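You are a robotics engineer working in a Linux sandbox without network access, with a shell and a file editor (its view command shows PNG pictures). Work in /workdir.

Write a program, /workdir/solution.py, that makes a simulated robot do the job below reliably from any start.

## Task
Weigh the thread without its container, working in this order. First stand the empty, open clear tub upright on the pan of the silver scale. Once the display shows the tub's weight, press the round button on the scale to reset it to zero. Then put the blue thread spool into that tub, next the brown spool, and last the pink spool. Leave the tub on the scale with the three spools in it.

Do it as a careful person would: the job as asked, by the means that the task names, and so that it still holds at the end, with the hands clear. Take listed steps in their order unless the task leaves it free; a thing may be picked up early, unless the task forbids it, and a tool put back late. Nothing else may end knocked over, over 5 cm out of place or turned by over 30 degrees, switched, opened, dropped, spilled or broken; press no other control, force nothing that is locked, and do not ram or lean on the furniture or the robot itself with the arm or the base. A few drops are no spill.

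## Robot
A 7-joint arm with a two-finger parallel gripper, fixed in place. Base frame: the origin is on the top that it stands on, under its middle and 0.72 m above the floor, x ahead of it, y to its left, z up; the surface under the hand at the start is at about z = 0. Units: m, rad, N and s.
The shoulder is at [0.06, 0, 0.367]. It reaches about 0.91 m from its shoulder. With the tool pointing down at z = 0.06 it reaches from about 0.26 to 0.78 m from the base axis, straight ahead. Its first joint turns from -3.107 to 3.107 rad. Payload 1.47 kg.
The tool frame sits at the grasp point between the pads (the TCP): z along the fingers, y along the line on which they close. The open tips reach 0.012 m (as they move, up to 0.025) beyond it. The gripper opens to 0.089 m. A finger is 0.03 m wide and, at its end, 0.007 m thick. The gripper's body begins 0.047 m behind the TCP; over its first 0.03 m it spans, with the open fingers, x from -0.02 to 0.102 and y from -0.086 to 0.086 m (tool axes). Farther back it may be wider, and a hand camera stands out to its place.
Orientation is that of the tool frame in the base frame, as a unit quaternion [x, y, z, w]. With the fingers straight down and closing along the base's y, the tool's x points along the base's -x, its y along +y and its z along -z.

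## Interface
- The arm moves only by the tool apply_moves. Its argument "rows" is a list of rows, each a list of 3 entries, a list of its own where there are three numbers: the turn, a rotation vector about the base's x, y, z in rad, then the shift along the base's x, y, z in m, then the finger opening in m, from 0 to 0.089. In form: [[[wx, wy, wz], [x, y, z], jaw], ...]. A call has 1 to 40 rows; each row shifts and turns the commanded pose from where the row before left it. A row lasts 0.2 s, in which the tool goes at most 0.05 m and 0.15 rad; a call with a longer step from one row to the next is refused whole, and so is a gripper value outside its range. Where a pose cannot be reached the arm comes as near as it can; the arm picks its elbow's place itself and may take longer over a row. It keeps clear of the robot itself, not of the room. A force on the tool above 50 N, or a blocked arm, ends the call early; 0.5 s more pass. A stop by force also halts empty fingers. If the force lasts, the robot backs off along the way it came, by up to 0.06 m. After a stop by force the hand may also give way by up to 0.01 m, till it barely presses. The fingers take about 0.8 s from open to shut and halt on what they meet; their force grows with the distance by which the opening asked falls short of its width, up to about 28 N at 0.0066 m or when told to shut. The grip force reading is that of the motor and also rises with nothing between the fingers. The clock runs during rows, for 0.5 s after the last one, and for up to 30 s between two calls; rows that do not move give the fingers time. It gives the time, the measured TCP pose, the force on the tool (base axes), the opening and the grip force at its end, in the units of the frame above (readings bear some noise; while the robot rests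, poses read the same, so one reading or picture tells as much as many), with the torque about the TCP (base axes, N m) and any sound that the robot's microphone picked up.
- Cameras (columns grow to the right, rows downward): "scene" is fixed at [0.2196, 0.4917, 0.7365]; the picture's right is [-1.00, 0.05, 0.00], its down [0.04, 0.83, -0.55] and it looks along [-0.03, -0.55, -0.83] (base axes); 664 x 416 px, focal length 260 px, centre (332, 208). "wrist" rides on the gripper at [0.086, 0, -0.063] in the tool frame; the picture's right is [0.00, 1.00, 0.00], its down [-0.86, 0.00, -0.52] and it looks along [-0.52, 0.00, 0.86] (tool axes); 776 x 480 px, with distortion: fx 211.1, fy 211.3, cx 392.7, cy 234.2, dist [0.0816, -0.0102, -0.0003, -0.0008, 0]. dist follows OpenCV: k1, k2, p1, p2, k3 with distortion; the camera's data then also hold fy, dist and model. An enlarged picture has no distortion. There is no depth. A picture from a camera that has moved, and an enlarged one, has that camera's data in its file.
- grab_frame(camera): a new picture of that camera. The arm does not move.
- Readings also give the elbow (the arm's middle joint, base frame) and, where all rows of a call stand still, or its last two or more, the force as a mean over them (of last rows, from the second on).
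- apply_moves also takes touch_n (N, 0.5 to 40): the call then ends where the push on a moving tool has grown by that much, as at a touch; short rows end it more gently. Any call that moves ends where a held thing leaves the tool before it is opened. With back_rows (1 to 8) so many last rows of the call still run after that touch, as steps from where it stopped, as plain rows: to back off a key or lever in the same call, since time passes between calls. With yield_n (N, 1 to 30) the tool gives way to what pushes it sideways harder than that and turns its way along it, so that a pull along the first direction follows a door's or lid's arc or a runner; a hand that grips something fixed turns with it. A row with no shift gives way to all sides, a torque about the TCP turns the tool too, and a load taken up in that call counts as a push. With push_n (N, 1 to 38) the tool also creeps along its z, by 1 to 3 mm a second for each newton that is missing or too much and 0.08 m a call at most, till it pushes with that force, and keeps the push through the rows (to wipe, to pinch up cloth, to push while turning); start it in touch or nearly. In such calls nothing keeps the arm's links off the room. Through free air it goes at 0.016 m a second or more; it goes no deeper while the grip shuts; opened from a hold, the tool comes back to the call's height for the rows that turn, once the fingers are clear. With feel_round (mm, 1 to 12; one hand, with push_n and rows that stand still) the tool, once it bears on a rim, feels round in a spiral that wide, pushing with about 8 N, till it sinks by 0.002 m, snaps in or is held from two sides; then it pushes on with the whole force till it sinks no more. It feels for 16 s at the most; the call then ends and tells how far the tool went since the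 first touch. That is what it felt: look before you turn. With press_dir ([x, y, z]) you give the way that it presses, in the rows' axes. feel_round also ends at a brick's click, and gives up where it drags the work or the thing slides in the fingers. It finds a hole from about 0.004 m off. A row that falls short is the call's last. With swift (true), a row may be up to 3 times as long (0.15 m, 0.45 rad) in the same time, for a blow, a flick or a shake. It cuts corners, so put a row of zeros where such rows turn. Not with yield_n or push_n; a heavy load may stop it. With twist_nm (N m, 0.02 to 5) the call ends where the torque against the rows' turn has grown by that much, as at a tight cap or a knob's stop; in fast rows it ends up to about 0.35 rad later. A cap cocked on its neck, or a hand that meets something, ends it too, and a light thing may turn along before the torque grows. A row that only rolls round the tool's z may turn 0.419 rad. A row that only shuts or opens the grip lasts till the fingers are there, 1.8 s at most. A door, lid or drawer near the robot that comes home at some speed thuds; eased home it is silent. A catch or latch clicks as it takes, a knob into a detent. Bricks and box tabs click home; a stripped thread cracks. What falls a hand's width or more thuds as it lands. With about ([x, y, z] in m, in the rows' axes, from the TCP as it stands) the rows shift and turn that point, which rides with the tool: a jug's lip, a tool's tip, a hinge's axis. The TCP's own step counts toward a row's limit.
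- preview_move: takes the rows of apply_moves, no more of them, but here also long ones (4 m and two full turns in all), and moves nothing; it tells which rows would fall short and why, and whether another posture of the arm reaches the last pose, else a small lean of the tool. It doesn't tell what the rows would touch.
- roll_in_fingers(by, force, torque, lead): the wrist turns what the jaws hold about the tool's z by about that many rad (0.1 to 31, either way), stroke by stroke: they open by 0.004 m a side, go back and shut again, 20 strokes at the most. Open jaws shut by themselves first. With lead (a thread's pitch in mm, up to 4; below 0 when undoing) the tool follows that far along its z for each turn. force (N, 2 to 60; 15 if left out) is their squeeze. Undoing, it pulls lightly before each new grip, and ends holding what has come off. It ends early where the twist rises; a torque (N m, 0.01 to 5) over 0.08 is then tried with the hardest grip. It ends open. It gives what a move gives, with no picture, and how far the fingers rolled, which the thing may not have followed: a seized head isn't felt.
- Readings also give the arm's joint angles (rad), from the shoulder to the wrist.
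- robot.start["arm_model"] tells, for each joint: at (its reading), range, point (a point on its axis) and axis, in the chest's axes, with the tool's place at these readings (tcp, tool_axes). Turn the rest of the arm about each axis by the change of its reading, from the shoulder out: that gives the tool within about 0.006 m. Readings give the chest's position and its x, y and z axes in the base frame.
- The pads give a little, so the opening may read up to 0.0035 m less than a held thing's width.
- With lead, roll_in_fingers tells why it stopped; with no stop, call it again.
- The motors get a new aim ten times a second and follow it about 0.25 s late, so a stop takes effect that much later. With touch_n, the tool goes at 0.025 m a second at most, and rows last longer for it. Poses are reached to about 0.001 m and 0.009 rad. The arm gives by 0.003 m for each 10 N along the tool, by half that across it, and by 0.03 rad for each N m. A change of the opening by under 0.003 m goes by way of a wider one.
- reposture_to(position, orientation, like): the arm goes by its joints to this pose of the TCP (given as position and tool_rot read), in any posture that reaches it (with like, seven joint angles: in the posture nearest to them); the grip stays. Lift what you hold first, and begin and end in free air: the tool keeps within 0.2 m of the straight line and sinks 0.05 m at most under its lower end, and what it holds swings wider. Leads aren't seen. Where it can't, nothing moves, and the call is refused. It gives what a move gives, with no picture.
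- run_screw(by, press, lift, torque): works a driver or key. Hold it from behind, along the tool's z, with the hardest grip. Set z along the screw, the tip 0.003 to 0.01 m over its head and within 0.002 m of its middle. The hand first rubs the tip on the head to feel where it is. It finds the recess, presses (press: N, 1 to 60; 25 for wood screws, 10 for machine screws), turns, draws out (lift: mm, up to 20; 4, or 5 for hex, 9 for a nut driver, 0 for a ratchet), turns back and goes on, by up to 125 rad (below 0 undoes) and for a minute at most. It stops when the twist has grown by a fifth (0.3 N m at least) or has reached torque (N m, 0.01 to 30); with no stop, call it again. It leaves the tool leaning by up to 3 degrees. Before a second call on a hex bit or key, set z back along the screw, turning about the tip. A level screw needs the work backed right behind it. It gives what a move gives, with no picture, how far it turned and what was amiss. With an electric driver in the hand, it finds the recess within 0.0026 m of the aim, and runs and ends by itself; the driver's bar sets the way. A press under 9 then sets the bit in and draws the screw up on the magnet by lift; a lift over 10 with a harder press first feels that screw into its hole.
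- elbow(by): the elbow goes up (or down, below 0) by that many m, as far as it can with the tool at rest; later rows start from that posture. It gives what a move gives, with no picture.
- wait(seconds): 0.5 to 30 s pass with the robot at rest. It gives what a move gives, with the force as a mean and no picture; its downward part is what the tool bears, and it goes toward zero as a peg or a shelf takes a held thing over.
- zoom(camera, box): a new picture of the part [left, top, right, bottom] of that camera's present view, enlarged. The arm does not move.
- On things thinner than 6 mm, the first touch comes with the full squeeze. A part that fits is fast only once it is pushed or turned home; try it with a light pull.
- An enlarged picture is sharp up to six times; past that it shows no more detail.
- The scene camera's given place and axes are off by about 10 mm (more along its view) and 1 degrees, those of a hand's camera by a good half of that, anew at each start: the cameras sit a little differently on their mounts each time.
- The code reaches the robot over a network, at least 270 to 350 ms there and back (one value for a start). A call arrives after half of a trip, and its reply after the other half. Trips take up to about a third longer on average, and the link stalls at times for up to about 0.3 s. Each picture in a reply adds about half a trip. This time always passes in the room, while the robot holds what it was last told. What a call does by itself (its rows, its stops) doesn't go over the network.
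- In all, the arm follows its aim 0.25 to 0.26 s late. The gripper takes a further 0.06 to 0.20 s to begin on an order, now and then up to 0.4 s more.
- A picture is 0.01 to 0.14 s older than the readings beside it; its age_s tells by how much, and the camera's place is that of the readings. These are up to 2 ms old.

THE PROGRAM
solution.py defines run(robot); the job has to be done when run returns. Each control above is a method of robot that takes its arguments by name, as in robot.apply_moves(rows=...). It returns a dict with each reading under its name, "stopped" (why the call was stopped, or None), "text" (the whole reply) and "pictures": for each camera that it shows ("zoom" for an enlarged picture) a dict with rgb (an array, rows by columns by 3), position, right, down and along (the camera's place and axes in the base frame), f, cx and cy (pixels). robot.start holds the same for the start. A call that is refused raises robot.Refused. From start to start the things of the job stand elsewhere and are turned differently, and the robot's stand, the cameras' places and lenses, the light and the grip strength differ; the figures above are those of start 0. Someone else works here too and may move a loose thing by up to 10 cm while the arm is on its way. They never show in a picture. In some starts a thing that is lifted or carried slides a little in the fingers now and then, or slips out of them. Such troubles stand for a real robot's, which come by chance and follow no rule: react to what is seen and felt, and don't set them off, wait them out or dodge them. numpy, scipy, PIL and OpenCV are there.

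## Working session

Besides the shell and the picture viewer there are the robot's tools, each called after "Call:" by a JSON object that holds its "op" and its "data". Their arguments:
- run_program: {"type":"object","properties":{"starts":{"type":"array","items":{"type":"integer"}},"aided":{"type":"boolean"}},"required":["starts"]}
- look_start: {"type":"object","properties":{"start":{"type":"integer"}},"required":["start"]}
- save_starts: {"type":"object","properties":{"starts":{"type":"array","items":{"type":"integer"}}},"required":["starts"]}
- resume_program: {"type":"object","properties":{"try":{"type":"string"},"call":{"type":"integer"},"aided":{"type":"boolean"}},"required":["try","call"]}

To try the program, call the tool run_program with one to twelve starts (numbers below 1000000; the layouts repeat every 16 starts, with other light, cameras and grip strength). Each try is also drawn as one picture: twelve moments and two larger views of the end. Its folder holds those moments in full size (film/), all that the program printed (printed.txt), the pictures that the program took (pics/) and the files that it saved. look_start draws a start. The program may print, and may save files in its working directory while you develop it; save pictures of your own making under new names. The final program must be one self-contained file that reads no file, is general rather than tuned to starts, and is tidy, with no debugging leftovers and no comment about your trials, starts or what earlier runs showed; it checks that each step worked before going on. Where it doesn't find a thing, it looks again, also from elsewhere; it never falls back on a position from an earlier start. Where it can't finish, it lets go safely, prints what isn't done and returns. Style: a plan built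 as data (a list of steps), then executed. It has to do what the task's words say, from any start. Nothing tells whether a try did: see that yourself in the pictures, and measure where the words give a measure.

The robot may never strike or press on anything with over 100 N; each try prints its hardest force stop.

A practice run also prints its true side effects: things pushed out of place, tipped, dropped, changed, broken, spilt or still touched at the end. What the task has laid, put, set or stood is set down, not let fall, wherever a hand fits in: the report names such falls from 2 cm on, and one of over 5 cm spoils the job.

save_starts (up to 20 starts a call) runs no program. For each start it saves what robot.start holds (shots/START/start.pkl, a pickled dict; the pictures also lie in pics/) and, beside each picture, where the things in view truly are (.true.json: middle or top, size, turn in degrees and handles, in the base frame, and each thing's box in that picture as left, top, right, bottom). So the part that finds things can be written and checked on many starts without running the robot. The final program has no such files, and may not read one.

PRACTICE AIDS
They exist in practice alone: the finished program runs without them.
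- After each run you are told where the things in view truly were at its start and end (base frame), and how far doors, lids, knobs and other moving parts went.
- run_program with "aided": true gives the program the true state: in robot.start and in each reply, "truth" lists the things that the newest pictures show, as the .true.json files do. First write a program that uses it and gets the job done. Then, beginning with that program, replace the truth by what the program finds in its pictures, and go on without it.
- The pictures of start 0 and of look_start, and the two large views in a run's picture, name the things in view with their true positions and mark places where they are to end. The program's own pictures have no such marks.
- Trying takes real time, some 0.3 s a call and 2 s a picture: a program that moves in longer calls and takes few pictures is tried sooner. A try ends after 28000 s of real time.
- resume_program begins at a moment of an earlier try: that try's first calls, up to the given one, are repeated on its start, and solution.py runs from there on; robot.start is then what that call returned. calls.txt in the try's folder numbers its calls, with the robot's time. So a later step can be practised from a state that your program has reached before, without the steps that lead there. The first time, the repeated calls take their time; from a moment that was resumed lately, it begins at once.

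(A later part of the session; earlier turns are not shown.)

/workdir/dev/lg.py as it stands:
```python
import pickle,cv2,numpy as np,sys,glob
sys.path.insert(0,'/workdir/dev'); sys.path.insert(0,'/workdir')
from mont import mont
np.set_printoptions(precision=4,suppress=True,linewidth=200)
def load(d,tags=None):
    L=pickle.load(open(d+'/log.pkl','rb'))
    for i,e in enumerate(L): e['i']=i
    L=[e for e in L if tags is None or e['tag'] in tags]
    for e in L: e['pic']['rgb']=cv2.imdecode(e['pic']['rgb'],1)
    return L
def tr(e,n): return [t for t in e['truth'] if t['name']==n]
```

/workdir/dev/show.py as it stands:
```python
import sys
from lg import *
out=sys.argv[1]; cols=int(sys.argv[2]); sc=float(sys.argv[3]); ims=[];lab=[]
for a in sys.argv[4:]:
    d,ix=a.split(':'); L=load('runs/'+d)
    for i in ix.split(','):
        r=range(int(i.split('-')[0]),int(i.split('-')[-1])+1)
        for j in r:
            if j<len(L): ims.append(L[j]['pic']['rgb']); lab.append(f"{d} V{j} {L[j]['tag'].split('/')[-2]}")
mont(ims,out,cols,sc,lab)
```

Call:
{"op": "run_program", "data": {"starts": [16,17,18,19,20,21,22,23], "aided": true}}

```text
start 16: the program ran to its end; ended at 492 s after 276 calls; force stops 0; side effects: none; picture: runs/006_start16/film.png
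truly, at the start (base frame, m): sorting tub middle [0.436, 0.106, 0.02], turned -54.0 degrees; scale pan top [0.333, 0.387, 0.018], turned 48.0 degrees; scale tare button middle [0.447, 0.358, 0.019], slid to -0.0 (shut 0.0, open 0.002); thread spool middle [0.61, 0.337, 0.022], turned 3.0 degrees; thread spool middle [0.62, 0.437, 0.022], turned 94.0 degrees; thread spool middle [0.494, 0.018, 0.022], turned 63.0 degrees; shirt button tub lid middle [0.255, 0.226, 0.039], turned 53.0 degrees; scale middle [0.347, 0.375, 0.009], turned 48.0 degrees; shirt button tub middle [0.255, 0.226, 0.02], turned 53.0 degrees; sorting tub lid middle [0.205, 0.113, 0.004], turned 129.0 degrees; yellow lid middle [0.495, 0.566, 0.004], turned 49.0 degrees
truly, at the end (base frame, m): sorting tub middle [0.334, 0.389, 0.038], turned -35.0 degrees; scale pan top [0.333, 0.387, 0.018], turned 48.0 degrees; scale tare button middle [0.447, 0.358, 0.019], slid to -0.0 (shut 0.0, open 0.002); thread spool middle [0.315, 0.364, 0.042], turned 28.0 degrees; thread spool middle [0.519, 0.265, 0.014], turned 121.0 degrees; thread spool middle [0.494, 0.018, 0.022], turned 63.0 degrees; scale middle [0.347, 0.375, 0.009], turned 48.0 degrees; shirt button tub lid middle [0.255, 0.226, 0.039], turned 53.0 degrees; 11 mm shirt button middle [0.276, 0.225, 0.004], turned 94.0 degrees; shirt button tub middle [0.255, 0.226, 0.02], turned 53.0 degrees; 11 mm shirt button middle [0.263, 0.237, 0.004], turned 94.0 degrees; 11 mm shirt button middle [0.253, 0.248, 0.004], turned 135.0 degrees; 11 mm shirt button middle [0.265, 0.214, 0.004], turned 127.0 degrees; 11 mm shirt button middle [0.256, 0.225, 0.004], turned 111.0 degrees; 11 mm shirt button middle [0.242, 0.238, 0.004], turned 103.0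 degrees; 11 mm shirt button middle [0.258, 0.204, 0.004], turned 49.0 degrees
truly, parts that move: scale tare button slides from 0 (shut) to 2 (open) mm: -0 at the start, -0 to 1.5 on the way, -0 at the end

start 17: the program ran to its end; ended at 355 s after 186 calls; force stops 0; side effects: none; picture: runs/006_start17/film.png
truly, at the start (base frame, m): sorting tub middle [0.257, -0.129, 0.02], turned 47.0 degrees; scale pan top [0.333, 0.316, 0.018], turned 48.0 degrees; scale tare button middle [0.447, 0.287, 0.019], slid to -0.0 (shut 0.0, open 0.002); thread spool middle [0.533, 0.184, 0.022], turned 7.0 degrees; thread spool middle [0.581, 0.335, 0.022], turned 152.0 degrees; thread spool middle [0.397, 0.025, 0.022], turned -72.0 degrees; shirt button tub lid middle [0.255, 0.156, 0.039], turned 53.0 degrees; shirt button tub middle [0.255, 0.156, 0.02], turned 53.0 degrees; 11 mm shirt button middle [0.258, 0.133, 0.004], turned 49.0 degrees; 11 mm shirt button middle [0.276, 0.154, 0.004], turned 94.0 degrees; 11 mm shirt button middle [0.265, 0.144, 0.004], turned 127.0 degrees; sorting tub lid middle [0.205, 0.042, 0.004], turned 129.0 degrees; 11 mm shirt button middle [0.256, 0.155, 0.004], turned 111.0 degrees; 11 mm shirt button middle [0.263, 0.166, 0.004], turned 94.0 degrees; 11 mm shirt button middle [0.244, 0.147, 0.004], turned 45.0 degrees; 11 mm shirt button middle [0.253, 0.177, 0.004], turned 135.0 degrees
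truly, at the end (base frame, m): sorting tub middle [0.333, 0.315, 0.038], turned 139.0 degrees; scale pan top [0.333, 0.316, 0.018], turned 48.0 degrees; scale tare button middle [0.447, 0.287, 0.019], slid to -0.0 (shut 0.0, open 0.002); thread spool middle [0.314, 0.29, 0.042], turned 37.0 degrees; thread spool middle [0.352, 0.34, 0.042], turned 168.0 degrees; thread spool middle [0.327, 0.314, 0.044], turned -30.0 degrees; scale middle [0.347, 0.304, 0.009], turned 48.0 degrees; shirt button tub lid middle [0.255, 0.156, 0.039], turned 53.0 degrees; 11 mm shirt button middle [0.276, 0.154, 0.004], turned 94.0 degrees; shirt button tub middle [0.255, 0.156, 0.02], turned 53.0 degrees; 11 mm shirt button middle [0.263, 0.166, 0.004], turned 94.0 degrees; 11 mm shirt button middle [0.253, 0.177, 0.004], turned 135.0 degrees; 11 mm shirt button middle [0.265, 0.144, 0.004], turned 127.0 degrees; 11 mm shirt button middle [0.256, 0.155, 0.004], turned 111.0 degrees; 11 mm shirt button middle [0.242, 0.167, 0.004], turned 103.0 degrees; 11 mm shirt button middle [0.258, 0.133, 0.004], turned 49.0 degrees
truly, parts that move: scale tare button slides from 0 (shut) to 2 (open) mm: -0 at the start, -0 to 1.4 on the way, -0 at the end

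start 18: the program ran to its end; ended at 570 s after 318 calls; force stops 0; side effects: none; picture: runs/006_start18/film.png
truly, at the start (base frame, m): sorting tub middle [0.259, -0.288, 0.02], turned -68.0 degrees; scale pan top [0.333, 0.245, 0.018], turned 48.0 degrees; scale tare button middle [0.447, 0.217, 0.019], slid to -0.0 (shut 0.0, open 0.002); thread spool middle [0.431, 0.327, 0.022], turned 115.0 degrees; thread spool middle [0.656, 0.324, 0.022], turned 97.0 degrees; thread spool middle [0.43, 0.066, 0.022], turned -22.0 degrees; shirt button tub lid middle [0.255, 0.085, 0.039], turned 53.0 degrees; 11 mm shirt button middle [0.276, 0.083, 0.004], turned 94.0 degrees; shirt button tub middle [0.255, 0.085, 0.02], turned 53.0 degrees; 11 mm shirt button middle [0.265, 0.073, 0.004], turned 127.0 degrees; 11 mm shirt button middle [0.258, 0.062, 0.004], turned 49.0 degrees; 11 mm shirt button middle [0.256, 0.084, 0.004], turned 111.0 degrees; 11 mm shirt button middle [0.263, 0.095, 0.004], turned 94.0 degrees; sorting tub lid middle [0.205, -0.028, 0.004], turned 129.0 degrees; 11 mm shirt button middle [0.253, 0.107, 0.004], turned 135.0 degrees
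truly, at the end (base frame, m): sorting tub middle [0.341, 0.251, 0.038], turned -47.0 degrees; scale pan top [0.333, 0.245, 0.018], turned 48.0 degrees; scale tare button middle [0.447, 0.217, 0.019], slid to -0.0 (shut 0.0, open 0.002); thread spool middle [0.318, 0.232, 0.042], turned 107.0 degrees; thread spool middle [0.362, 0.272, 0.042], turned 107.0 degrees; thread spool middle [0.342, 0.251, 0.042], turned 13.0 degrees; scale middle [0.347, 0.233, 0.009], turned 48.0 degrees; shirt button tub lid middle [0.255, 0.085, 0.039], turned 53.0 degrees; 11 mm shirt button middle [0.276, 0.083, 0.004], turned 94.0 degrees; shirt button tub middle [0.255, 0.085, 0.02], turned 53.0 degrees; 11 mm shirt button middle [0.263, 0.095, 0.004], turned 94.0 degrees; 11 mm shirt button middle [0.253, 0.107, 0.004], turned 135.0 degrees; 11 mm shirt button middle [0.265, 0.073, 0.004], turned 127.0 degrees; 11 mm shirt button middle [0.256, 0.084, 0.004], turned 111.0 degrees; 11 mm shirt button middle [0.242, 0.097, 0.004], turned 103.0 degrees; 11 mm shirt button middle [0.258, 0.062, 0.004], turned 49.0 degrees
truly, parts that move: scale tare button slides from 0 (shut) to 2 (open) mm: -0 at the start, -0 to 1.5 on the way, -0 at the end; top third notions cabinet drawer slides from 0 (shut) to 125 (open) mm: 0 at the start, 0 to 0 on the way, 0 at the end; top second notions cabinet drawer slides from 0 (shut) to 125 (open) mm: 0 at the start, 0 to 0 on the way, 0 at the end

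start 19: the program ran to its end; ended at 326 s after 173 calls; force stops 0; side effects: none; picture: runs/006_start19/film.png
truly, at the start (base frame, m): sorting tub middle [0.24, -0.214, 0.02], turned -14.0 degrees; scale pan top [0.333, 0.245, 0.018], turned 48.0 degrees; scale tare button middle [0.447, 0.217, 0.019], slid to -0.0 (shut 0.0, open 0.002); thread spool middle [0.555, 0.17, 0.022], turned -126.0 degrees; thread spool middle [0.636, 0.229, 0.022], turned 55.0 degrees; thread spool middle [0.515, -0.049, 0.022], turned -79.0 degrees; sorting tub lid middle [0.205, -0.028, 0.004], turned 129.0 degrees; shirt button tub lid middle [0.255, 0.085, 0.039], turned 53.0 degrees; shirt button tub middle [0.255, 0.085, 0.02], turned 53.0 degrees
truly, at the end (base frame, m): sorting tub middle [0.33, 0.243, 0.038], turned 132.0 degrees; scale pan top [0.333, 0.245, 0.018], turned 48.0 degrees; scale tare button middle [0.447, 0.217, 0.019], slid to -0.0 (shut 0.0, open 0.002); thread spool middle [0.354, 0.262, 0.042], turned -104.0 degrees; thread spool middle [0.306, 0.223, 0.042], turned 74.0 degrees; thread spool middle [0.326, 0.241, 0.044], turned -31.0 degrees; scale middle [0.346, 0.233, 0.009], turned 48.0 degrees; shirt button tub lid middle [0.255, 0.085, 0.039], turned 53.0 degrees; 11 mm shirt button middle [0.276, 0.084, 0.004], turned 94.0 degrees; shirt button tub middle [0.255, 0.085, 0.02], turned 53.0 degrees; 11 mm shirt button middle [0.263, 0.095, 0.004], turned 94.0 degrees; 11 mm shirt button middle [0.253, 0.107, 0.004], turned 135.0 degrees; 11 mm shirt button middle [0.265, 0.073, 0.004], turned 127.0 degrees; 11 mm shirt button middle [0.256, 0.084, 0.004], turned 111.0 degrees; 11 mm shirt button middle [0.242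, 0.097, 0.004], turned 103.0 degrees; 11 mm shirt button middle [0.258, 0.062, 0.004], turned 49.0 degrees
truly, parts that move: scale tare button slides from 0 (shut) to 2 (open) mm: -0 at the start, -0 to 1.4 on the way, -0 at the end

start 20: the program ran to its end; ended at 286 s after 157 calls; force stops 0; side effects: none; picture: runs/006_start20/film.png
truly, at the start (base frame, m): sorting tub middle [0.47, -0.203, 0.02], turned 117.0 degrees; scale pan top [0.333, 0.245, 0.018], turned 48.0 degrees; scale tare button middle [0.447, 0.217, 0.019], slid to -0.0 (shut 0.0, open 0.002); thread spool middle [0.615, 0.191, 0.022], turned -171.0 degrees; thread spool middle [0.661, 0.281, 0.022], turned -151.0 degrees; thread spool middle [0.416, -0.091, 0.022], turned 35.0 degrees; scale middle [0.346, 0.233, 0.009], turned 48.0 degrees; yellow lid middle [0.495, 0.424, 0.004], turned 49.0 degrees; 18 mm spare button middle [0.287, 0.612, 0.159], turned 133.0 degrees; top third notions cabinet drawer middle [0.197, 0.593, 0.248], slid to 0.0 (shut 0.0, open 0.125); 18 mm spare button middle [0.3, 0.626, 0.159], turned 79.0 degrees; top second notions cabinet drawer middle [0.128, 0.524, 0.248], slid to 0.0 (shut 0.0, open 0.125); second third notions cabinet drawer middle [0.197, 0.593, 0.175], slid to 0.0 (shut 0.0, open 0.125); top right notions cabinet drawer middle [0.266, 0.661, 0.248], slid to 0.0 (shut 0.0, open 0.125); 15 mm spare button middle [0.243, 0.571, 0.086], turned 117.0 degrees; second second notions cabinet drawer middle [0.128, 0.524, 0.175], slid to 0.0 (shut 0.0, open 0.125)
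truly, at the end (base frame, m): sorting tub middle [0.339, 0.25, 0.038], turned 132.0 degrees; scale pan top [0.333, 0.245, 0.018], turned 48.0 degrees; scale tare button middle [0.447, 0.217, 0.019], slid to -0.0 (shut 0.0, open 0.002); thread spool middle [0.317, 0.229, 0.042], turned -148.0 degrees; thread spool middle [0.363, 0.271, 0.042], turned -133.0 degrees; thread spool middle [0.342, 0.239, 0.044], turned 89.0 degrees; scale middle [0.346, 0.233, 0.009], turned 48.0 degrees; shirt button tub lid middle [0.255, 0.085, 0.039], turned 53.0 degrees; 11 mm shirt button middle [0.276, 0.084, 0.004], turned 94.0 degrees; shirt button tub middle [0.255, 0.085, 0.02], turned 53.0 degrees; 11 mm shirt button middle [0.263, 0.095, 0.004], turned 94.0 degrees; 11 mm shirt button middle [0.253, 0.107, 0.004], turned 135.0 degrees; 11 mm shirt button middle [0.265, 0.073, 0.004], turned 127.0 degrees; 11 mm shirt button middle [0.256, 0.084, 0.004], turned 111.0 degrees; 11 mm shirt button middle [0.242, 0.097, 0.004], turned 103.0 degrees; 11 mm shirt button middle [0.258, 0.062, 0.004], turned 49.0 degrees
truly, parts that move: scale tare button slides from 0 (shut) to 2 (open) mm: -0 at the start, -0 to 1.4 on the way, -0 at the end; top third notions cabinet drawer slides from 0 (shut) to 125 (open) mm: 0 at the start, 0 to 0 on the way, 0 at the end; top second notions cabinet drawer slides from 0 (shut) to 125 (open) mm: 0 at the start, 0 to 0 on the way, 0 at the end; second third notions cabinet drawer slides from 0 (shut) to 125 (open) mm: 0 at the start, 0 to 0 on the way, 0 at the end; top right notions cabinet drawer slides from 0 (shut) to 125 (open) mm: 0 at the start, 0 to 0 on the way, 0 at the end; second second notions cabinet drawer slides from 0 (shut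) to 125 (open) mm: 0 at the start, 0 to 0 on the way, 0 at the end

start 21: the program ran to its end; ended at 266 s after 152 calls; force stops 0; side effects: none; picture: runs/006_start21/film.png
truly, at the start (base frame, m): sorting tub middle [0.424, -0.18, 0.02], turned 80.0 degrees; scale pan top [0.333, 0.245, 0.018], turned 48.0 degrees; scale tare button middle [0.447, 0.217, 0.019], slid to -0.0 (shut 0.0, open 0.002); thread spool middle [0.564, 0.281, 0.022], turned -74.0 degrees; thread spool middle [0.685, 0.315, 0.022], turned 180.0 degrees; thread spool middle [0.348, -0.048, 0.022], turned 177.0 degrees; shirt button tub lid middle [0.255, 0.085, 0.039], turned 53.0 degrees; scale middle [0.346, 0.233, 0.009], turned 48.0 degrees; shirt button tub middle [0.255, 0.085, 0.02], turned 53.0 degrees; sorting tub lid middle [0.205, -0.028, 0.004], turned 129.0 degrees
truly, at the end (base frame, m): sorting tub middle [0.335, 0.245, 0.038], turned 131.0 degrees; scale pan top [0.333, 0.245, 0.018], turned 48.0 degrees; scale tare button middle [0.447, 0.217, 0.019], slid to -0.0 (shut 0.0, open 0.002); thread spool middle [0.312, 0.226, 0.042], turned -63.0 degrees; thread spool middle [0.357, 0.268, 0.042], turned -166.0 degrees; thread spool middle [0.337, 0.248, 0.042], turned -130.0 degrees; scale middle [0.346, 0.233, 0.009], turned 48.0 degrees; shirt button tub lid middle [0.255, 0.085, 0.039], turned 53.0 degrees; 11 mm shirt button middle [0.276, 0.084, 0.004], turned 94.0 degrees; shirt button tub middle [0.255, 0.085, 0.02], turned 53.0 degrees; 11 mm shirt button middle [0.263, 0.095, 0.004], turned 94.0 degrees; 11 mm shirt button middle [0.253, 0.107, 0.004], turned 135.0 degrees; 11 mm shirt button middle [0.265, 0.073, 0.004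], turned 127.0 degrees; 11 mm shirt button middle [0.256, 0.084, 0.004], turned 111.0 degrees; 11 mm shirt button middle [0.242, 0.097, 0.004], turned 103.0 degrees; 11 mm shirt button middle [0.258, 0.062, 0.004], turned 49.0 degrees
truly, parts that move: scale tare button slides from 0 (shut) to 2 (open) mm: -0 at the start, -0 to 1.5 on the way, -0 at the end

start 22: the program ran to its end; ended at 662 s after 346 calls; force stops 0; side effects: none; picture: runs/006_start22/film.png
truly, at the start (base frame, m): sorting tub middle [0.433, -0.154, 0.02], turned -164.0 degrees; scale pan top [0.333, 0.245, 0.018], turned 48.0 degrees; scale tare button middle [0.447, 0.217, 0.019], slid to -0.0 (shut 0.0, open 0.002); thread spool middle [0.554, 0.197, 0.022], turned 135.0 degrees; thread spool middle [0.633, 0.265, 0.022], turned 28.0 degrees; thread spool middle [0.54, 0.118, 0.022], turned 156.0 degrees; 15 mm spare button middle [0.151, 0.476, 0.159], turned 118.0 degrees; 15 mm spare button middle [0.162, 0.489, 0.159], turned 111.0 degrees; 15 mm spare button middle [0.177, 0.501, 0.159], turned 70.0 degrees; 15 mm spare button middle [0.148, 0.505, 0.159], turned 83.0 degrees; top second notions cabinet drawer middle [0.129, 0.524, 0.248], slid to 0.0 (shut 0.0, open 0.125); top left notions cabinet drawer middle [0.06, 0.456, 0.248], slid to 0.0 (shut 0.0, open 0.125); scale middle [0.347, 0.233, 0.009], turned 48.0 degrees; 18 mm spare flower button middle [0.15, 0.474, 0.086], turned 78.0 degrees; 18 mm spare flower button middle [0.163, 0.49, 0.086], turned 102.0 degrees; second second notions cabinet drawer middle [0.129, 0.524, 0.175], slid to 0.0 (shut 0.0, open 0.125)
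truly, at the end (base frame, m): sorting tub middle [0.345, 0.258, 0.038], turned -47.0 degrees; scale pan top [0.333, 0.245, 0.018], turned 48.0 degrees; scale tare button middle [0.447, 0.217, 0.019], slid to -0.0 (shut 0.0, open 0.002); thread spool middle [0.323, 0.237, 0.042], turned 158.0 degrees; thread spool middle [0.344, 0.27, 0.034], turned 126.0 degrees; thread spool middle [0.598, 0.04, 0.022], turned 153.0 degrees; scale middle [0.347, 0.233, 0.009], turned 48.0 degrees; shirt button tub lid middle [0.255, 0.085, 0.039], turned 53.0 degrees; 11 mm shirt button middle [0.276, 0.083, 0.004], turned 94.0 degrees; shirt button tub middle [0.255, 0.085, 0.02], turned 53.0 degrees
truly, parts that move: scale tare button slides from 0 (shut) to 2 (open) mm: -0 at the start, -0 to 1.5 on the way, -0 at the end; top second notions cabinet drawer slides from 0 (shut) to 125 (open) mm: 0 at the start, 0 to 0 on the way, 0 at the end; top left notions cabinet drawer slides from 0 (shut) to 125 (open) mm: 0 at the start, 0 to 0 on the way, 0 at the end; second second notions cabinet drawer slides from 0 (shut) to 125 (open) mm: 0 at the start, 0 to 0 on the way, 0 at the end; top third notions cabinet drawer slides from 0 (shut) to 125 (open) mm: 0 at the start, 0 to 0 on the way, 0 at the end

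start 23: the program ran to its end; ended at 203 s after 101 calls; force stops 0; side effects: none; picture: runs/006_start23/film.png
truly, at the start (base frame, m): sorting tub middle [0.309, 0.084, 0.02], turned -55.0 degrees; scale pan top [0.709, 0.338, 0.018], turned 3.0 degrees; scale tare button middle [0.769, 0.237, 0.019], slid to -0.0 (shut 0.0, open 0.002); thread spool middle [0.82, 0.134, 0.022], turned -73.0 degrees; thread spool middle [0.896, 0.076, 0.022], turned -166.0 degrees; thread spool middle [0.634, 0.037, 0.022], turned 57.0 degrees
truly, at the end (base frame, m): sorting tub middle [0.309, 0.084, 0.02], turned -55.0 degrees; scale pan top [0.709, 0.338, 0.018], turned 3.0 degrees; scale tare button middle [0.769, 0.237, 0.019], slid to -0.0 (shut 0.0, open 0.002); thread spool middle [0.82, 0.134, 0.022], turned -73.0 degrees; thread spool middle [0.896, 0.076, 0.022], turned -166.0 degrees; thread spool middle [0.634, 0.037, 0.022], turned 57.0 degrees; scale middle [0.71, 0.32, 0.009], turned 3.0 degrees; shirt button tub lid middle [0.54, 0.28, 0.039], turned 8.0 degrees; 11 mm shirt button middle [0.554, 0.264, 0.004], turned 49.0 degrees; shirt button tub middle [0.54, 0.28, 0.02], turned 8.0 degrees; 11 mm shirt button middle [0.553, 0.281, 0.004], turned 49.0 degrees; 11 mm shirt button middle [0.539, 0.264, 0.004], turned 82.0 degrees; 11 mm shirt button middle [0.541, 0.278, 0.004], turned 66.0 degrees; 11 mm shirt button middle [0.554, 0.297, 0.004], turned 90.0 degrees; 11 mm shirt button middle [0.526, 0.262, 0.004], turned 4.0 degrees; 11 mm shirt button middle [0.539, 0.298, 0.004], turned 58.0 degrees
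truly, parts that move: scale tare button slides from 0 (shut) to 2 (open) mm: -0 at the start, -0 to -0 on the way, -0 at the end
```

```bash
cd /workdir && grep -n "PRINT" runs/006_start*/out.txt | sed 's/runs.006_//; s/out.txt://' | cut -c1-200
```

```text
start16/66:PRINT stand the tub on the pan: the tub is no longer where it was
start16/193:PRINT put the brown spool into the tub: it slipped out of the fingers
start16/226:PRINT put the brown spool into the tub: the spool is no longer where it was
start16/256:PRINT put the brown spool into the tub: there is no free pose for the hand within reach
start16/304:PRINT put the brown spool into the tub: it slipped out of the fingers
start16/381:PRINT put the brown spool into the tub: the spool is no longer where it was
start16/436:PRINT put the brown spool into the tub: the spool is no longer where it was
start16/466:PRINT put the brown spool into the tub: the arm fell short of its aim
start16/515:PRINT put the brown spool into the tub: it is not to be seen
start16/517:PRINT Not done: put the brown spool into the tub; put the pink spool into the tub; check the result
start17/236:PRINT put the pink spool into the tub: the spool met something above the tub's floor
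start17/318:PRINT put the pink spool into the tub: the spool is not seen in the tub
start18/123:PRINT put the blue spool into the tub: the spool is no longer where it was
start18/275:PRINT put the pink spool into the tub: the spool met something above the tub's floor
start18/329:PRINT put the pink spool into the tub: the spool met something above the tub's floor
start18/387:PRINT put the pink spool into the tub: the spool met something above the tub's floor
start18/445:PRINT put the pink spool into the tub: the spool met something above the tub's floor
start18/503:PRINT put the pink spool into the tub: the spool met something above the tub's floor
start19/240:PRINT put the pink spool into the tub: the spool met something above the tub's floor
start20/121:PRINT put the blue spool into the tub: the spool is no longer where it was
start21/69:PRINT stand the tub on the pan: the tub is no longer where it was
start22/226:PRINT put the pink spool into the tub: the spool is no longer where it was
start22/279:PRINT put the pink spool into the tub: the spool met something above the tub's floor
start22/341:PRINT put the pink spool into the tub: the spool met something above the tub's floor
start22/403:PRINT put the pink spool into the tub: the spool met something above the tub's floor
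start22/465:PRINT put the pink spool into the tub: the spool met something above the tub's floor
start22/527:PRINT put the pink spool into the tub: the spool met something above the tub's floor
start22/589:PRINT put the pink spool into the tub: the spool met something above the tub's floor
start22/651:PRINT put the pink spool into the tub: the spool met something above the tub's floor
start22/653:PRINT Not done: put the pink spool into the tub; check the result
start23/27:PRINT find the scale: the pictures of its panel disagree
start23/52:PRINT find the scale: the pictures of its panel disagree
start23/80:PRINT find the scale: the pictures of its panel disagree
start23/109:PRINT find the scale: the pictures of its panel disagree
start23/111:PRINT Not done: find the scale; stand the tub on the pan; wait for the tub's weight; reset the scale to zero; put the blue spool into the tub; put the brown spool into the tub; put the pin
```

```bash
cd /workdir && f() { sed -n $2p runs/006_start$1/out.txt | grep -v "fit_level\|fit_spool\|None  0" | sed 's/\[[-0-9. ]*\] *\(stopped.*\)\?$/\1/' | cut -c1-170; echo; }; f 17 205,400
```

```text
 # attempt ((put the brown spool into the tub, <function Job.add_spool at 0x7f3e0d917d80>, (brown), 8, True)) -> True  2.5s
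apply 214.1 15  [0.3755, -0.0558, 0.1348] [-10.  -0.   0.] 0.0361 0.1 
apply 217.0 7  [0.362, 0.1013, 0.1346] [18. -0. -0.] 0.0361 0.0 
 # recognise_spool (pink, (V38, V39), [0.398  0.0248 0.0215]) -> <[0.3986 0.0249 0.0215] y0 t0> ERR [ 1.6 -0.1 -0.5] tilt 0 0.1s
 # inspect (pink, [0.398  0.0248 0.0215]) -> {'pink'}  0.2s
preview every row is in reach
 # spool_grasp (pink) -> (<[0.3986 0.0249 0.0438] y4 t0>, 0.052)  0.1s
apply 220.7 8  [0.3987, 0.026, 0.0754] [4. 0. 0.] 0.052 0.2 
 # follow (pink) -> [0.0005 0.0001 0.    ] ERR [ 2.1  0.  -0.5] tilt 0 0.1s
apply 222.8 3  [0.3986, 0.0245, 0.0755] [ 4. -0. -0.] 0.052 0.2 
apply 226.2 13 2.5 [0.3989, 0.0242, 0.0434] [ 4. -0. -0.] 0.052 0.2 
 # follow (pink) -> [0.0003 0.0001 0.    ] ERR [ 2.4  0.2 -0.5] tilt 0 0.1s
apply 229.0 2  [0.3988, 0.0243, 0.0434] [ 4. -0. -0.] 0.0271 24.8 
apply 231.1 6  [0.3993, 0.0238, 0.1179] [ 4. -0. -0.] 0.0271 24.9 
apply 234.8 14  [0.3873, 0.269, 0.1175] [48. -0.  0.] 0.0271 24.7 
 # follow (tub) -> [-0.0006  0.0008  0.    ] ERR [ 0.6  0.7 -0. ] tilt 0 0.1s
 # measure_in_hand () -> None <[ 0.0007 -0.0009  0.0219] y4 t0>ERR [0.9 2.2 0.6] tilt 1 0.2s
 # choose_places () -> ([-0.003  0.003  0.   ], [-0.003  0.003  0.   ])  0.3s
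apply 238.7 6  [0.3307, 0.3142, 0.1179] [50.  0. -0.] 0.0271 24.6 
apply 240.8 15 2.0 [0.3309, 0.3134, 0.1051] [50.  0. -0.] 0.0271 24.7 stopped in row 6: the force on the tool changed by 
 # measure_in_hand () -> None <[0.0015 0.0007 0.0178] y4 t9>ERR [2.5 2.1 4.3] tilt 0 0.2s
PRINT put the pink spool into the tub: the spool met something above the tub's floor
apply 246.8 22  [0.3982, 0.0242, 0.0685] [ 4. -0. -0.] 0.0271 24.8 
apply 249.7 10 2.0 [0.3994, 0.0246, 0.0475] [ 4. -0. -0.] 0.0271 24.3 
apply 251.7 13 2.0 [0.3998, 0.025, 0.0439] [ 4. -0. -0.] 0.0271 24.4 stopped in row 6: the force on the tool changed by 
 # touch_down (<[0.3988 0.0243 0.0434] y4 t0>) -> 0.001  0.0s
apply 253.2 2  [0.3997, 0.025, 0.0439] [ 4. -0. -0.] 0.0414 0.1 
apply 255.8 9  [0.3992, 0.0237, 0.1255] [ 4. -0. -0.] 0.0414 0.1 
apply 257.0 1  [0.3992, 0.0238, 0.1254] [ 4. -0. -0.] 0.0414 0.0 
apply 258.8 2  [0.3992, 0.0238, 0.1253] [ 4. -0. -0.] 0.0888 0.0 
apply 261.5 9  [0.376, 0.2434, 0.1349] [37. -0. -0.] 0.0888 0.0 
apply 264.4 6  [0.2561, 0.3458, 0.135] [61.  0. -0.] 0.0888 0.0 
 # recognise_tub ((V45, V46), [0.3346 0.3157 0.018 ], 0.150) -> <[0.335 0.315 0.018] y49 t0> ERR [1. 0. 0.] tilt 0 0.9s
 # recognise_spool (blue, (V45, V46), [0.3346 0.3157 0.018 ]) -> <[0.3165 0.2892 0.0413] y29 t0> ERR [ 0.5 -0.8 -0.7] tilt 0 0.1s
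 # recognise_spool (brown, (V45, V46), [0.3346 0.3157 0.018 ]) -> <[0.3516 0.3358 0.0406] y16 t0> ERR [ 0.6 -1.2 -1.4] tilt 0 0.1s
 # inspect (tub, [0.3346 0.3157 0.018 ]) -> {'blue', 'tub', 'brown'}  1.2s
apply 269.8 15  [0.3771, -0.0555, 0.1347] [-11.   0.   0.] 0.0888 0.0 
apply 272.8 7  [0.3655, 0.1012, 0.1348] [19. -0. -0.] 0.0888 0.1 
 # recognise_spool (pink, (V47, V48), [0.4013 0.0243 0.0261]) -> <[0.3994 0.0239 0.0207] y0 t0> ERR [ 0.4 -1.1 -1.3] tilt 0 0.2s
 # inspect (pink, [0.4013 0.0243 0.0261]) -> {'pink'}  0.3s
preview every row is in reach
 # spool_grasp (pink) -> (<[0.3994 0.0239 0.043 ] y4 t0>, 0.052)  0.1s
apply 276.5 8  [0.4008, 0.0231, 0.076] [ 4. -0.  0.] 0.0521 0.1 
 # follow (pink) -> [0.0003 0.0005 0.    ] ERR [ 0.7 -0.6 -1.3] tilt 0 0.1s
apply 278.8 3  [0.3993, 0.024, 0.0763] [ 4.  0. -0.] 0.0521 0.2 
apply 282.4 14 2.5 [0.3992, 0.0241, 0.0425] [ 4.  0. -0.] 0.0521 0.1 
 # follow (pink) -> [-0.0004 -0.0002  0.    ] ERR [ 0.3 -0.8 -1.3] tilt 0 0.1s
apply 285.3 2  [0.3992, 0.0242, 0.0417] [ 4.  0. -0.] 0.027 24.8 
apply 287.4 6  [0.3997, 0.0245, 0.1171] [ 4. -0.  0.] 0.027 25.1 
apply 291.1 14  [0.3872, 0.2684, 0.1167] [49.  0.  0.] 0.027 25.2 
 # follow (tub) -> [0.0004 0.0013 0.    ] ERR [1.4 1.3 0. ] tilt 0 0.1s
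 # measure_in_hand () -> None <[0.0001 0.     0.021 ] y4 t0>ERR [ 0.3  0.6 -1.3] tilt 0 0.2s
 # choose_places () -> ([-0.0045  0.003   0.    ], [-0.0045  0.003   0.    ])  0.3s
apply 294.9 6  [0.3302, 0.3146, 0.117] [49.  0.  0.] 0.027 24.7 
apply 298.8 15 2.0 [0.3308, 0.3149, 0.0673] [49.  0. -0.] 0.027 24.6 
 # measure_in_hand () -> None <[-0.0026 -0.0016  0.0161] y4 t32>ERR [-2.  -0.1  4.2] tilt 0 0.2s
apply 301.9 6 3.0 [0.3362, 0.3201, 0.0628] [ 49. -21.   0.] 0.027 25.0 stopped in row 6: the force on the tool changed by 
apply 303.5 13 2.0 [0.3362, 0.3197, 0.0628] [ 49. -21.  -0.] 0.027 25.0 stopped in row 3: the force on the tool changed by 
 # touch_down (<[0.3368 0.32   0.0583] y49 t21>) -> 0.005  0.0s
apply 305.1 2  [0.3352, 0.32, 0.0628] [ 49. -21.  -0.] 0.036 0.0 
apply 307.7 8  [0.3362, 0.3195, 0.1248] [ 49. -21.  -0.] 0.036 0.2 
apply 309.7 6  [0.3759, 0.243, 0.1352] [38.  0. -0.] 0.036 0.1 
apply 312.5 6  [0.2575, 0.3481, 0.1356] [60. -0. -0.] 0.036 0.2 
 # recognise_tub ((V54, V55), [0.3354 0.3163 0.018 ], 0.150) -> <[0.3334 0.3154 0.018 ] y48 t0> ERR [ 0.4  0.4 -0. ] tilt 0 1.0s
 # recognise_spool (blue, (V54, V55), [0.3354 0.3163 0.018 ]) -> <[0.3151 0.2894 0.0413] y29 t0> ERR [ 1.1 -0.6 -0.7] tilt 0 0.1s
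 # recognise_spool (brown, (V54, V55), [0.3354 0.3163 0.018 ]) -> <[0.353  0.3393 0.0406] y16 t0> ERR [ 1.  -0.7 -1.4] tilt 0 0.1s
 # inspect (pink, [0.3354 0.3163 0.018 ]) -> {'blue', 'tub', 'brown'}  1.8s
PRINT put the pink spool into the tub: the spool is not seen in the tub
apply 315.9 1  [0.2579, 0.348, 0.1357] [60. -0.  0.] 0.036 0.0 
apply 317.9 2  [0.2579, 0.348, 0.1356] [60. -0.  0.] 0.0885 0.0 
apply 319.7 5  [0.2573, 0.348, 0.2505] [60. -0.  0.] 0.0885 0.1 
preview every row is in reach
apply 323.4 12  [0.5182, 0.1407, 0.3404] [60. -0.  0.] 0.0885 0.1 
repos 325.6 0  [0.518, 0.1422, 0.3399] [17. -0.  0.] 0.0885 0.0 
apply 328.2 9  [0.3752, 0.2417, 0.1346] [37.  0.  0.] 0.0885 0.0 
apply 331.1 7  [0.2554, 0.3461, 0.1358] [61. -0. -0.] 0.0885 0.1 
 # recognise_tub ((V56, V57), [0.3334 0.3154 0.018 ], 0.150) -> <[0.3337 0.3156 0.018 ] y49 t0> ERR [ 0.7  0.6 -0. ] tilt 0 1.0s
 # recognise_spool (blue, (V56, V57), [0.3334 0.3154 0.018 ]) -> <[0.3154 0.2895 0.0413] y29 t0> ERR [ 1.4 -0.5 -0.7] tilt 0 0.1s
 # recognise_spool (brown, (V56, V57), [0.3334 0.3154 0.018 ]) -> <[0.3532 0.3394 0.0406] y16 t0> ERR [ 1.2 -0.6 -1.4] tilt 0 0.1s
 # recognise_spool (pink, (V56, V57), [0.3334 0.3154 0.018 ]) -> <[0.3249 0.3054 0.016 ] y-20 t67> ERR [ -2.1  -8.6 -28. ] tilt 14 0.6s
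 # inspect (tub, [0.3334 0.3154 0.018 ]) -> {'blue', 'tub', 'pink', 'brown'}  1.9s
apply 335.8 7  [0.3656, 0.2319, 0.134] [37.  0.  0.] 0.0885 0.0 
apply 338.6 6  [0.2466, 0.3376, 0.1363] [61. -0. -0.] 0.0885 0.0 
 # recognise_tub ((V58, V59), [0.3249 0.3054 0.016 ], 0.150) -> <[0.3336 0.3158 0.018 ] y49 t0> ERR [ 0.6  0.8 -0. ] tilt 0 1.0s
 # recognise_spool (blue, (V58, V59), [0.3249 0.3054 0.016 ]) -> <[0.3152 0.2895 0.0413] y29 t0> ERR [ 1.2 -0.5 -0.7] tilt 0 0.1s
 # recognise_spool (brown, (V58, V59), [0.3249 0.3054 0.016 ]) -> <[0.3531 0.3394 0.0406] y16 t0> ERR [ 1.1 -0.6 -1.4] tilt 0 0.1s
 # recognise_spool (pink, (V58, V59), [0.3249 0.3054 0.016 ]) -> <[0.3258 0.3068 0.0171] y4 t67> ERR [ -1.2  -7.2 -26.9] tilt 14 0.6s
 # inspect (pink, [0.3249 0.3054 0.016 ]) -> {'blue', 'tub', 'pink', 'brown'}  1.9s
 ! spool_grasp there is no free pose for the hand within reach
 # attempt ((put the pink spool into the tub, <function Job.add_spool at 0x7f3e0d917d80>, (pink), 8, True)) -> True  9.5s
apply 343.3 7  [0.3756, 0.2416, 0.1344] [38.  0.  0.] 0.0885 0.0 
apply 346.1 7  [0.255, 0.3464, 0.1336] [61. -0. -1.] 0.0885 0.0 
 # recognise_tub ((V60, V61), [0.3336 0.3158 0.018 ], 0.150) -> <[0.3334 0.3155 0.018 ] y49 t0> ERR [ 0.4  0.5 -0. ] tilt 0 1.0s
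 # recognise_spool (blue, (V60, V61), [0.3336 0.3158 0.018 ]) -> <[0.3151 0.2894 0.0413] y29 t0> ERR [ 1.1 -0.6 -0.7] tilt 0 0.1s
 # recognise_spool (brown, (V60, V61), [0.3336 0.3158 0.018 ]) -> <[0.353  0.3393 0.0406] y16 t0> ERR [ 1.  -0.7 -1.4] tilt 0 0.1s
 # recognise_spool (pink, (V60, V61), [0.3336 0.3158 0.018 ]) -> <[0.3254 0.3058 0.0165] y53 t67> ERR [ -1.6  -8.2 -27.5] tilt 14 0.6s
 # inspect (tub, [0.3336 0.3158 0.018 ]) -> {'blue', 'tub', 'pink', 'brown'}  1.9s
apply 350.8 7  [0.4146, 0.2547, 0.1257] [36. -0.  0.] 0.0885 0.1 
 # find_button (V62, <[0.3479 0.3032 0.018 ] y48 t0>) -> ([0.447  0.2872 0.021 ], 0.842)  0.0s
 # shows_zero ((arr(69, 181), arr(69, 181), arr(69, 181))) -> False  0.0s
 # attempt ((check the result, <function Job.check_result at 0x7f3e0d917e20>, (), 2, True)) -> True  2.0s
apply 352.6 1  [0.4143, 0.2548, 0.1258] [36. -0.  0.] 0.0885 0.0 
apply 354.6 5  [0.4133, 0.2551, 0.2206] [36. -0.  0.] 0.0885 0.0 
```

```bash
cd /workdir && sed -n 1,28p runs/006_start23/out.txt | grep "#" | cut -c1-200; grep solve_mount runs/006*/out.txt | sed 's/#.*->//' ; python3 dev/show.py /tmp/a.png 3 0.6 006_start23:6-10
```

```text
 # fit_level ((V1, V2, V3, V4, V5), arr(224, 6), <[0.715 0.32  0.018] y4 t0>) -> (<[0.7153 0.3207 0.018 ] y3 t0>, 1.006)  0.3s
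 # fit_level ((V1, V2, V3, V4, V5), arr(224, 6), <[0.961 0.344 0.018] y0 t0>) -> (<[0.959  0.3428 0.018 ] y-0 t0>, 0.312)  0.2s
 # fit_level ((V1, V2, V3, V4, V5), arr(224, 6), <[-0.035 -0.274  0.018] y180 t0>) -> (<[-0.0353 -0.2741  0.018 ] y-180 t0>, 0.199)  0.2s
 # fit_level ((V1, V2, V3, V4, V5), arr(224, 6), <[0.031 0.446 0.018] y132 t0>) -> (<[0.0306 0.4459 0.018 ] y131 t0>, 0.089)  0.2s
 # fit_level ((V1, V2, V3, V4, V5), arr(224, 6), <[ 0.964 -0.595  0.018] y180 t0>) -> (<[ 0.9653 -0.5947  0.018 ] y180 t0>, 0.117)  0.2s
 # find_button (V6, <[0.7153 0.3207 0.018 ] y3 t0>) -> ([0.7732 0.2351 0.021 ], 0.876)  0.0s
 # find_button (V6, <[0.7141 0.3178 0.018 ] y3 t0>) -> ([0.7732 0.2351 0.021 ], 0.875)  0.0s
 # find_button (V7, <[0.7141 0.3178 0.018 ] y3 t0>) -> ([0.7704 0.2364 0.021 ], 0.828)  0.0s
 # find_button (V8, <[0.7141 0.3178 0.018 ] y3 t0>) -> ([0.7734 0.2373 0.021 ], 0.857)  0.0s
 # find_button (V9, <[0.7141 0.3178 0.018 ] y3 t0>) -> ([0.7718 0.2398 0.021 ], 0.762)  0.0s
 # find_button (V10, <[0.7141 0.3178 0.018 ] y3 t0>) -> ([0.7741 0.2415 0.021 ], 0.849)  0.0s
 # solve_mount ((V6, V7, V8, V9, V10), (([0.7732 0.2351 0.021 ], [0.7073 0.2326 0.018 ], [0.7268 0.2303 0.018 ]), ([0.7704 0.2364 0.021 ], [0.7038 0.2338 0.018 ], [0.7235 0.2316 0.018 ]), ([0.7734 0.2
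runs/006_start16/out.txt:  ([-0.0006 -0.0047  0.0053 -0.0042  0.0058 -0.0062], 0.257)  0.0s
runs/006_start17/out.txt:  ([-0.0037  0.0034  0.0067 -0.0164  0.0015  0.0043], 0.233)  0.0s
runs/006_start18/out.txt:  ([-0.0025  0.002  -0.0021 -0.0091  0.0054 -0.0026], 0.263)  0.0s
runs/006_start19/out.txt:  ([-0.0001  0.0042  0.0013  0.0046 -0.0074 -0.0052], 0.218)  0.0s
runs/006_start20/out.txt:  ([ 0.0036 -0.0062 -0.0083  0.0043  0.004  -0.0091], 0.194)  0.0s
runs/006_start21/out.txt:  ([-0.0006  0.0042  0.0018  0.0075  0.0002  0.002 ], 0.185)  0.0s
runs/006_start22/out.txt:  ([ 0.0014  0.0021 -0.0039 -0.0035 -0.0107 -0.0012], 0.243)  0.0s
runs/006_start23/out.txt:  ([-0.0031 -0.0031  0.0058 -0.0117  0.0068 -0.0054], 4.678)  0.0s
runs/006_start23/out.txt:  ([-0.003  -0.0035  0.0059 -0.0133  0.0073 -0.0061], 4.906)  0.0s
runs/006_start23/out.txt:  ([-0.0032 -0.0029  0.0057 -0.0121  0.0078 -0.006 ], 4.811)  0.0s
runs/006_start23/out.txt:  ([-0.0029 -0.0031  0.0053 -0.0119  0.0062 -0.0063], 4.769)  0.0s
```

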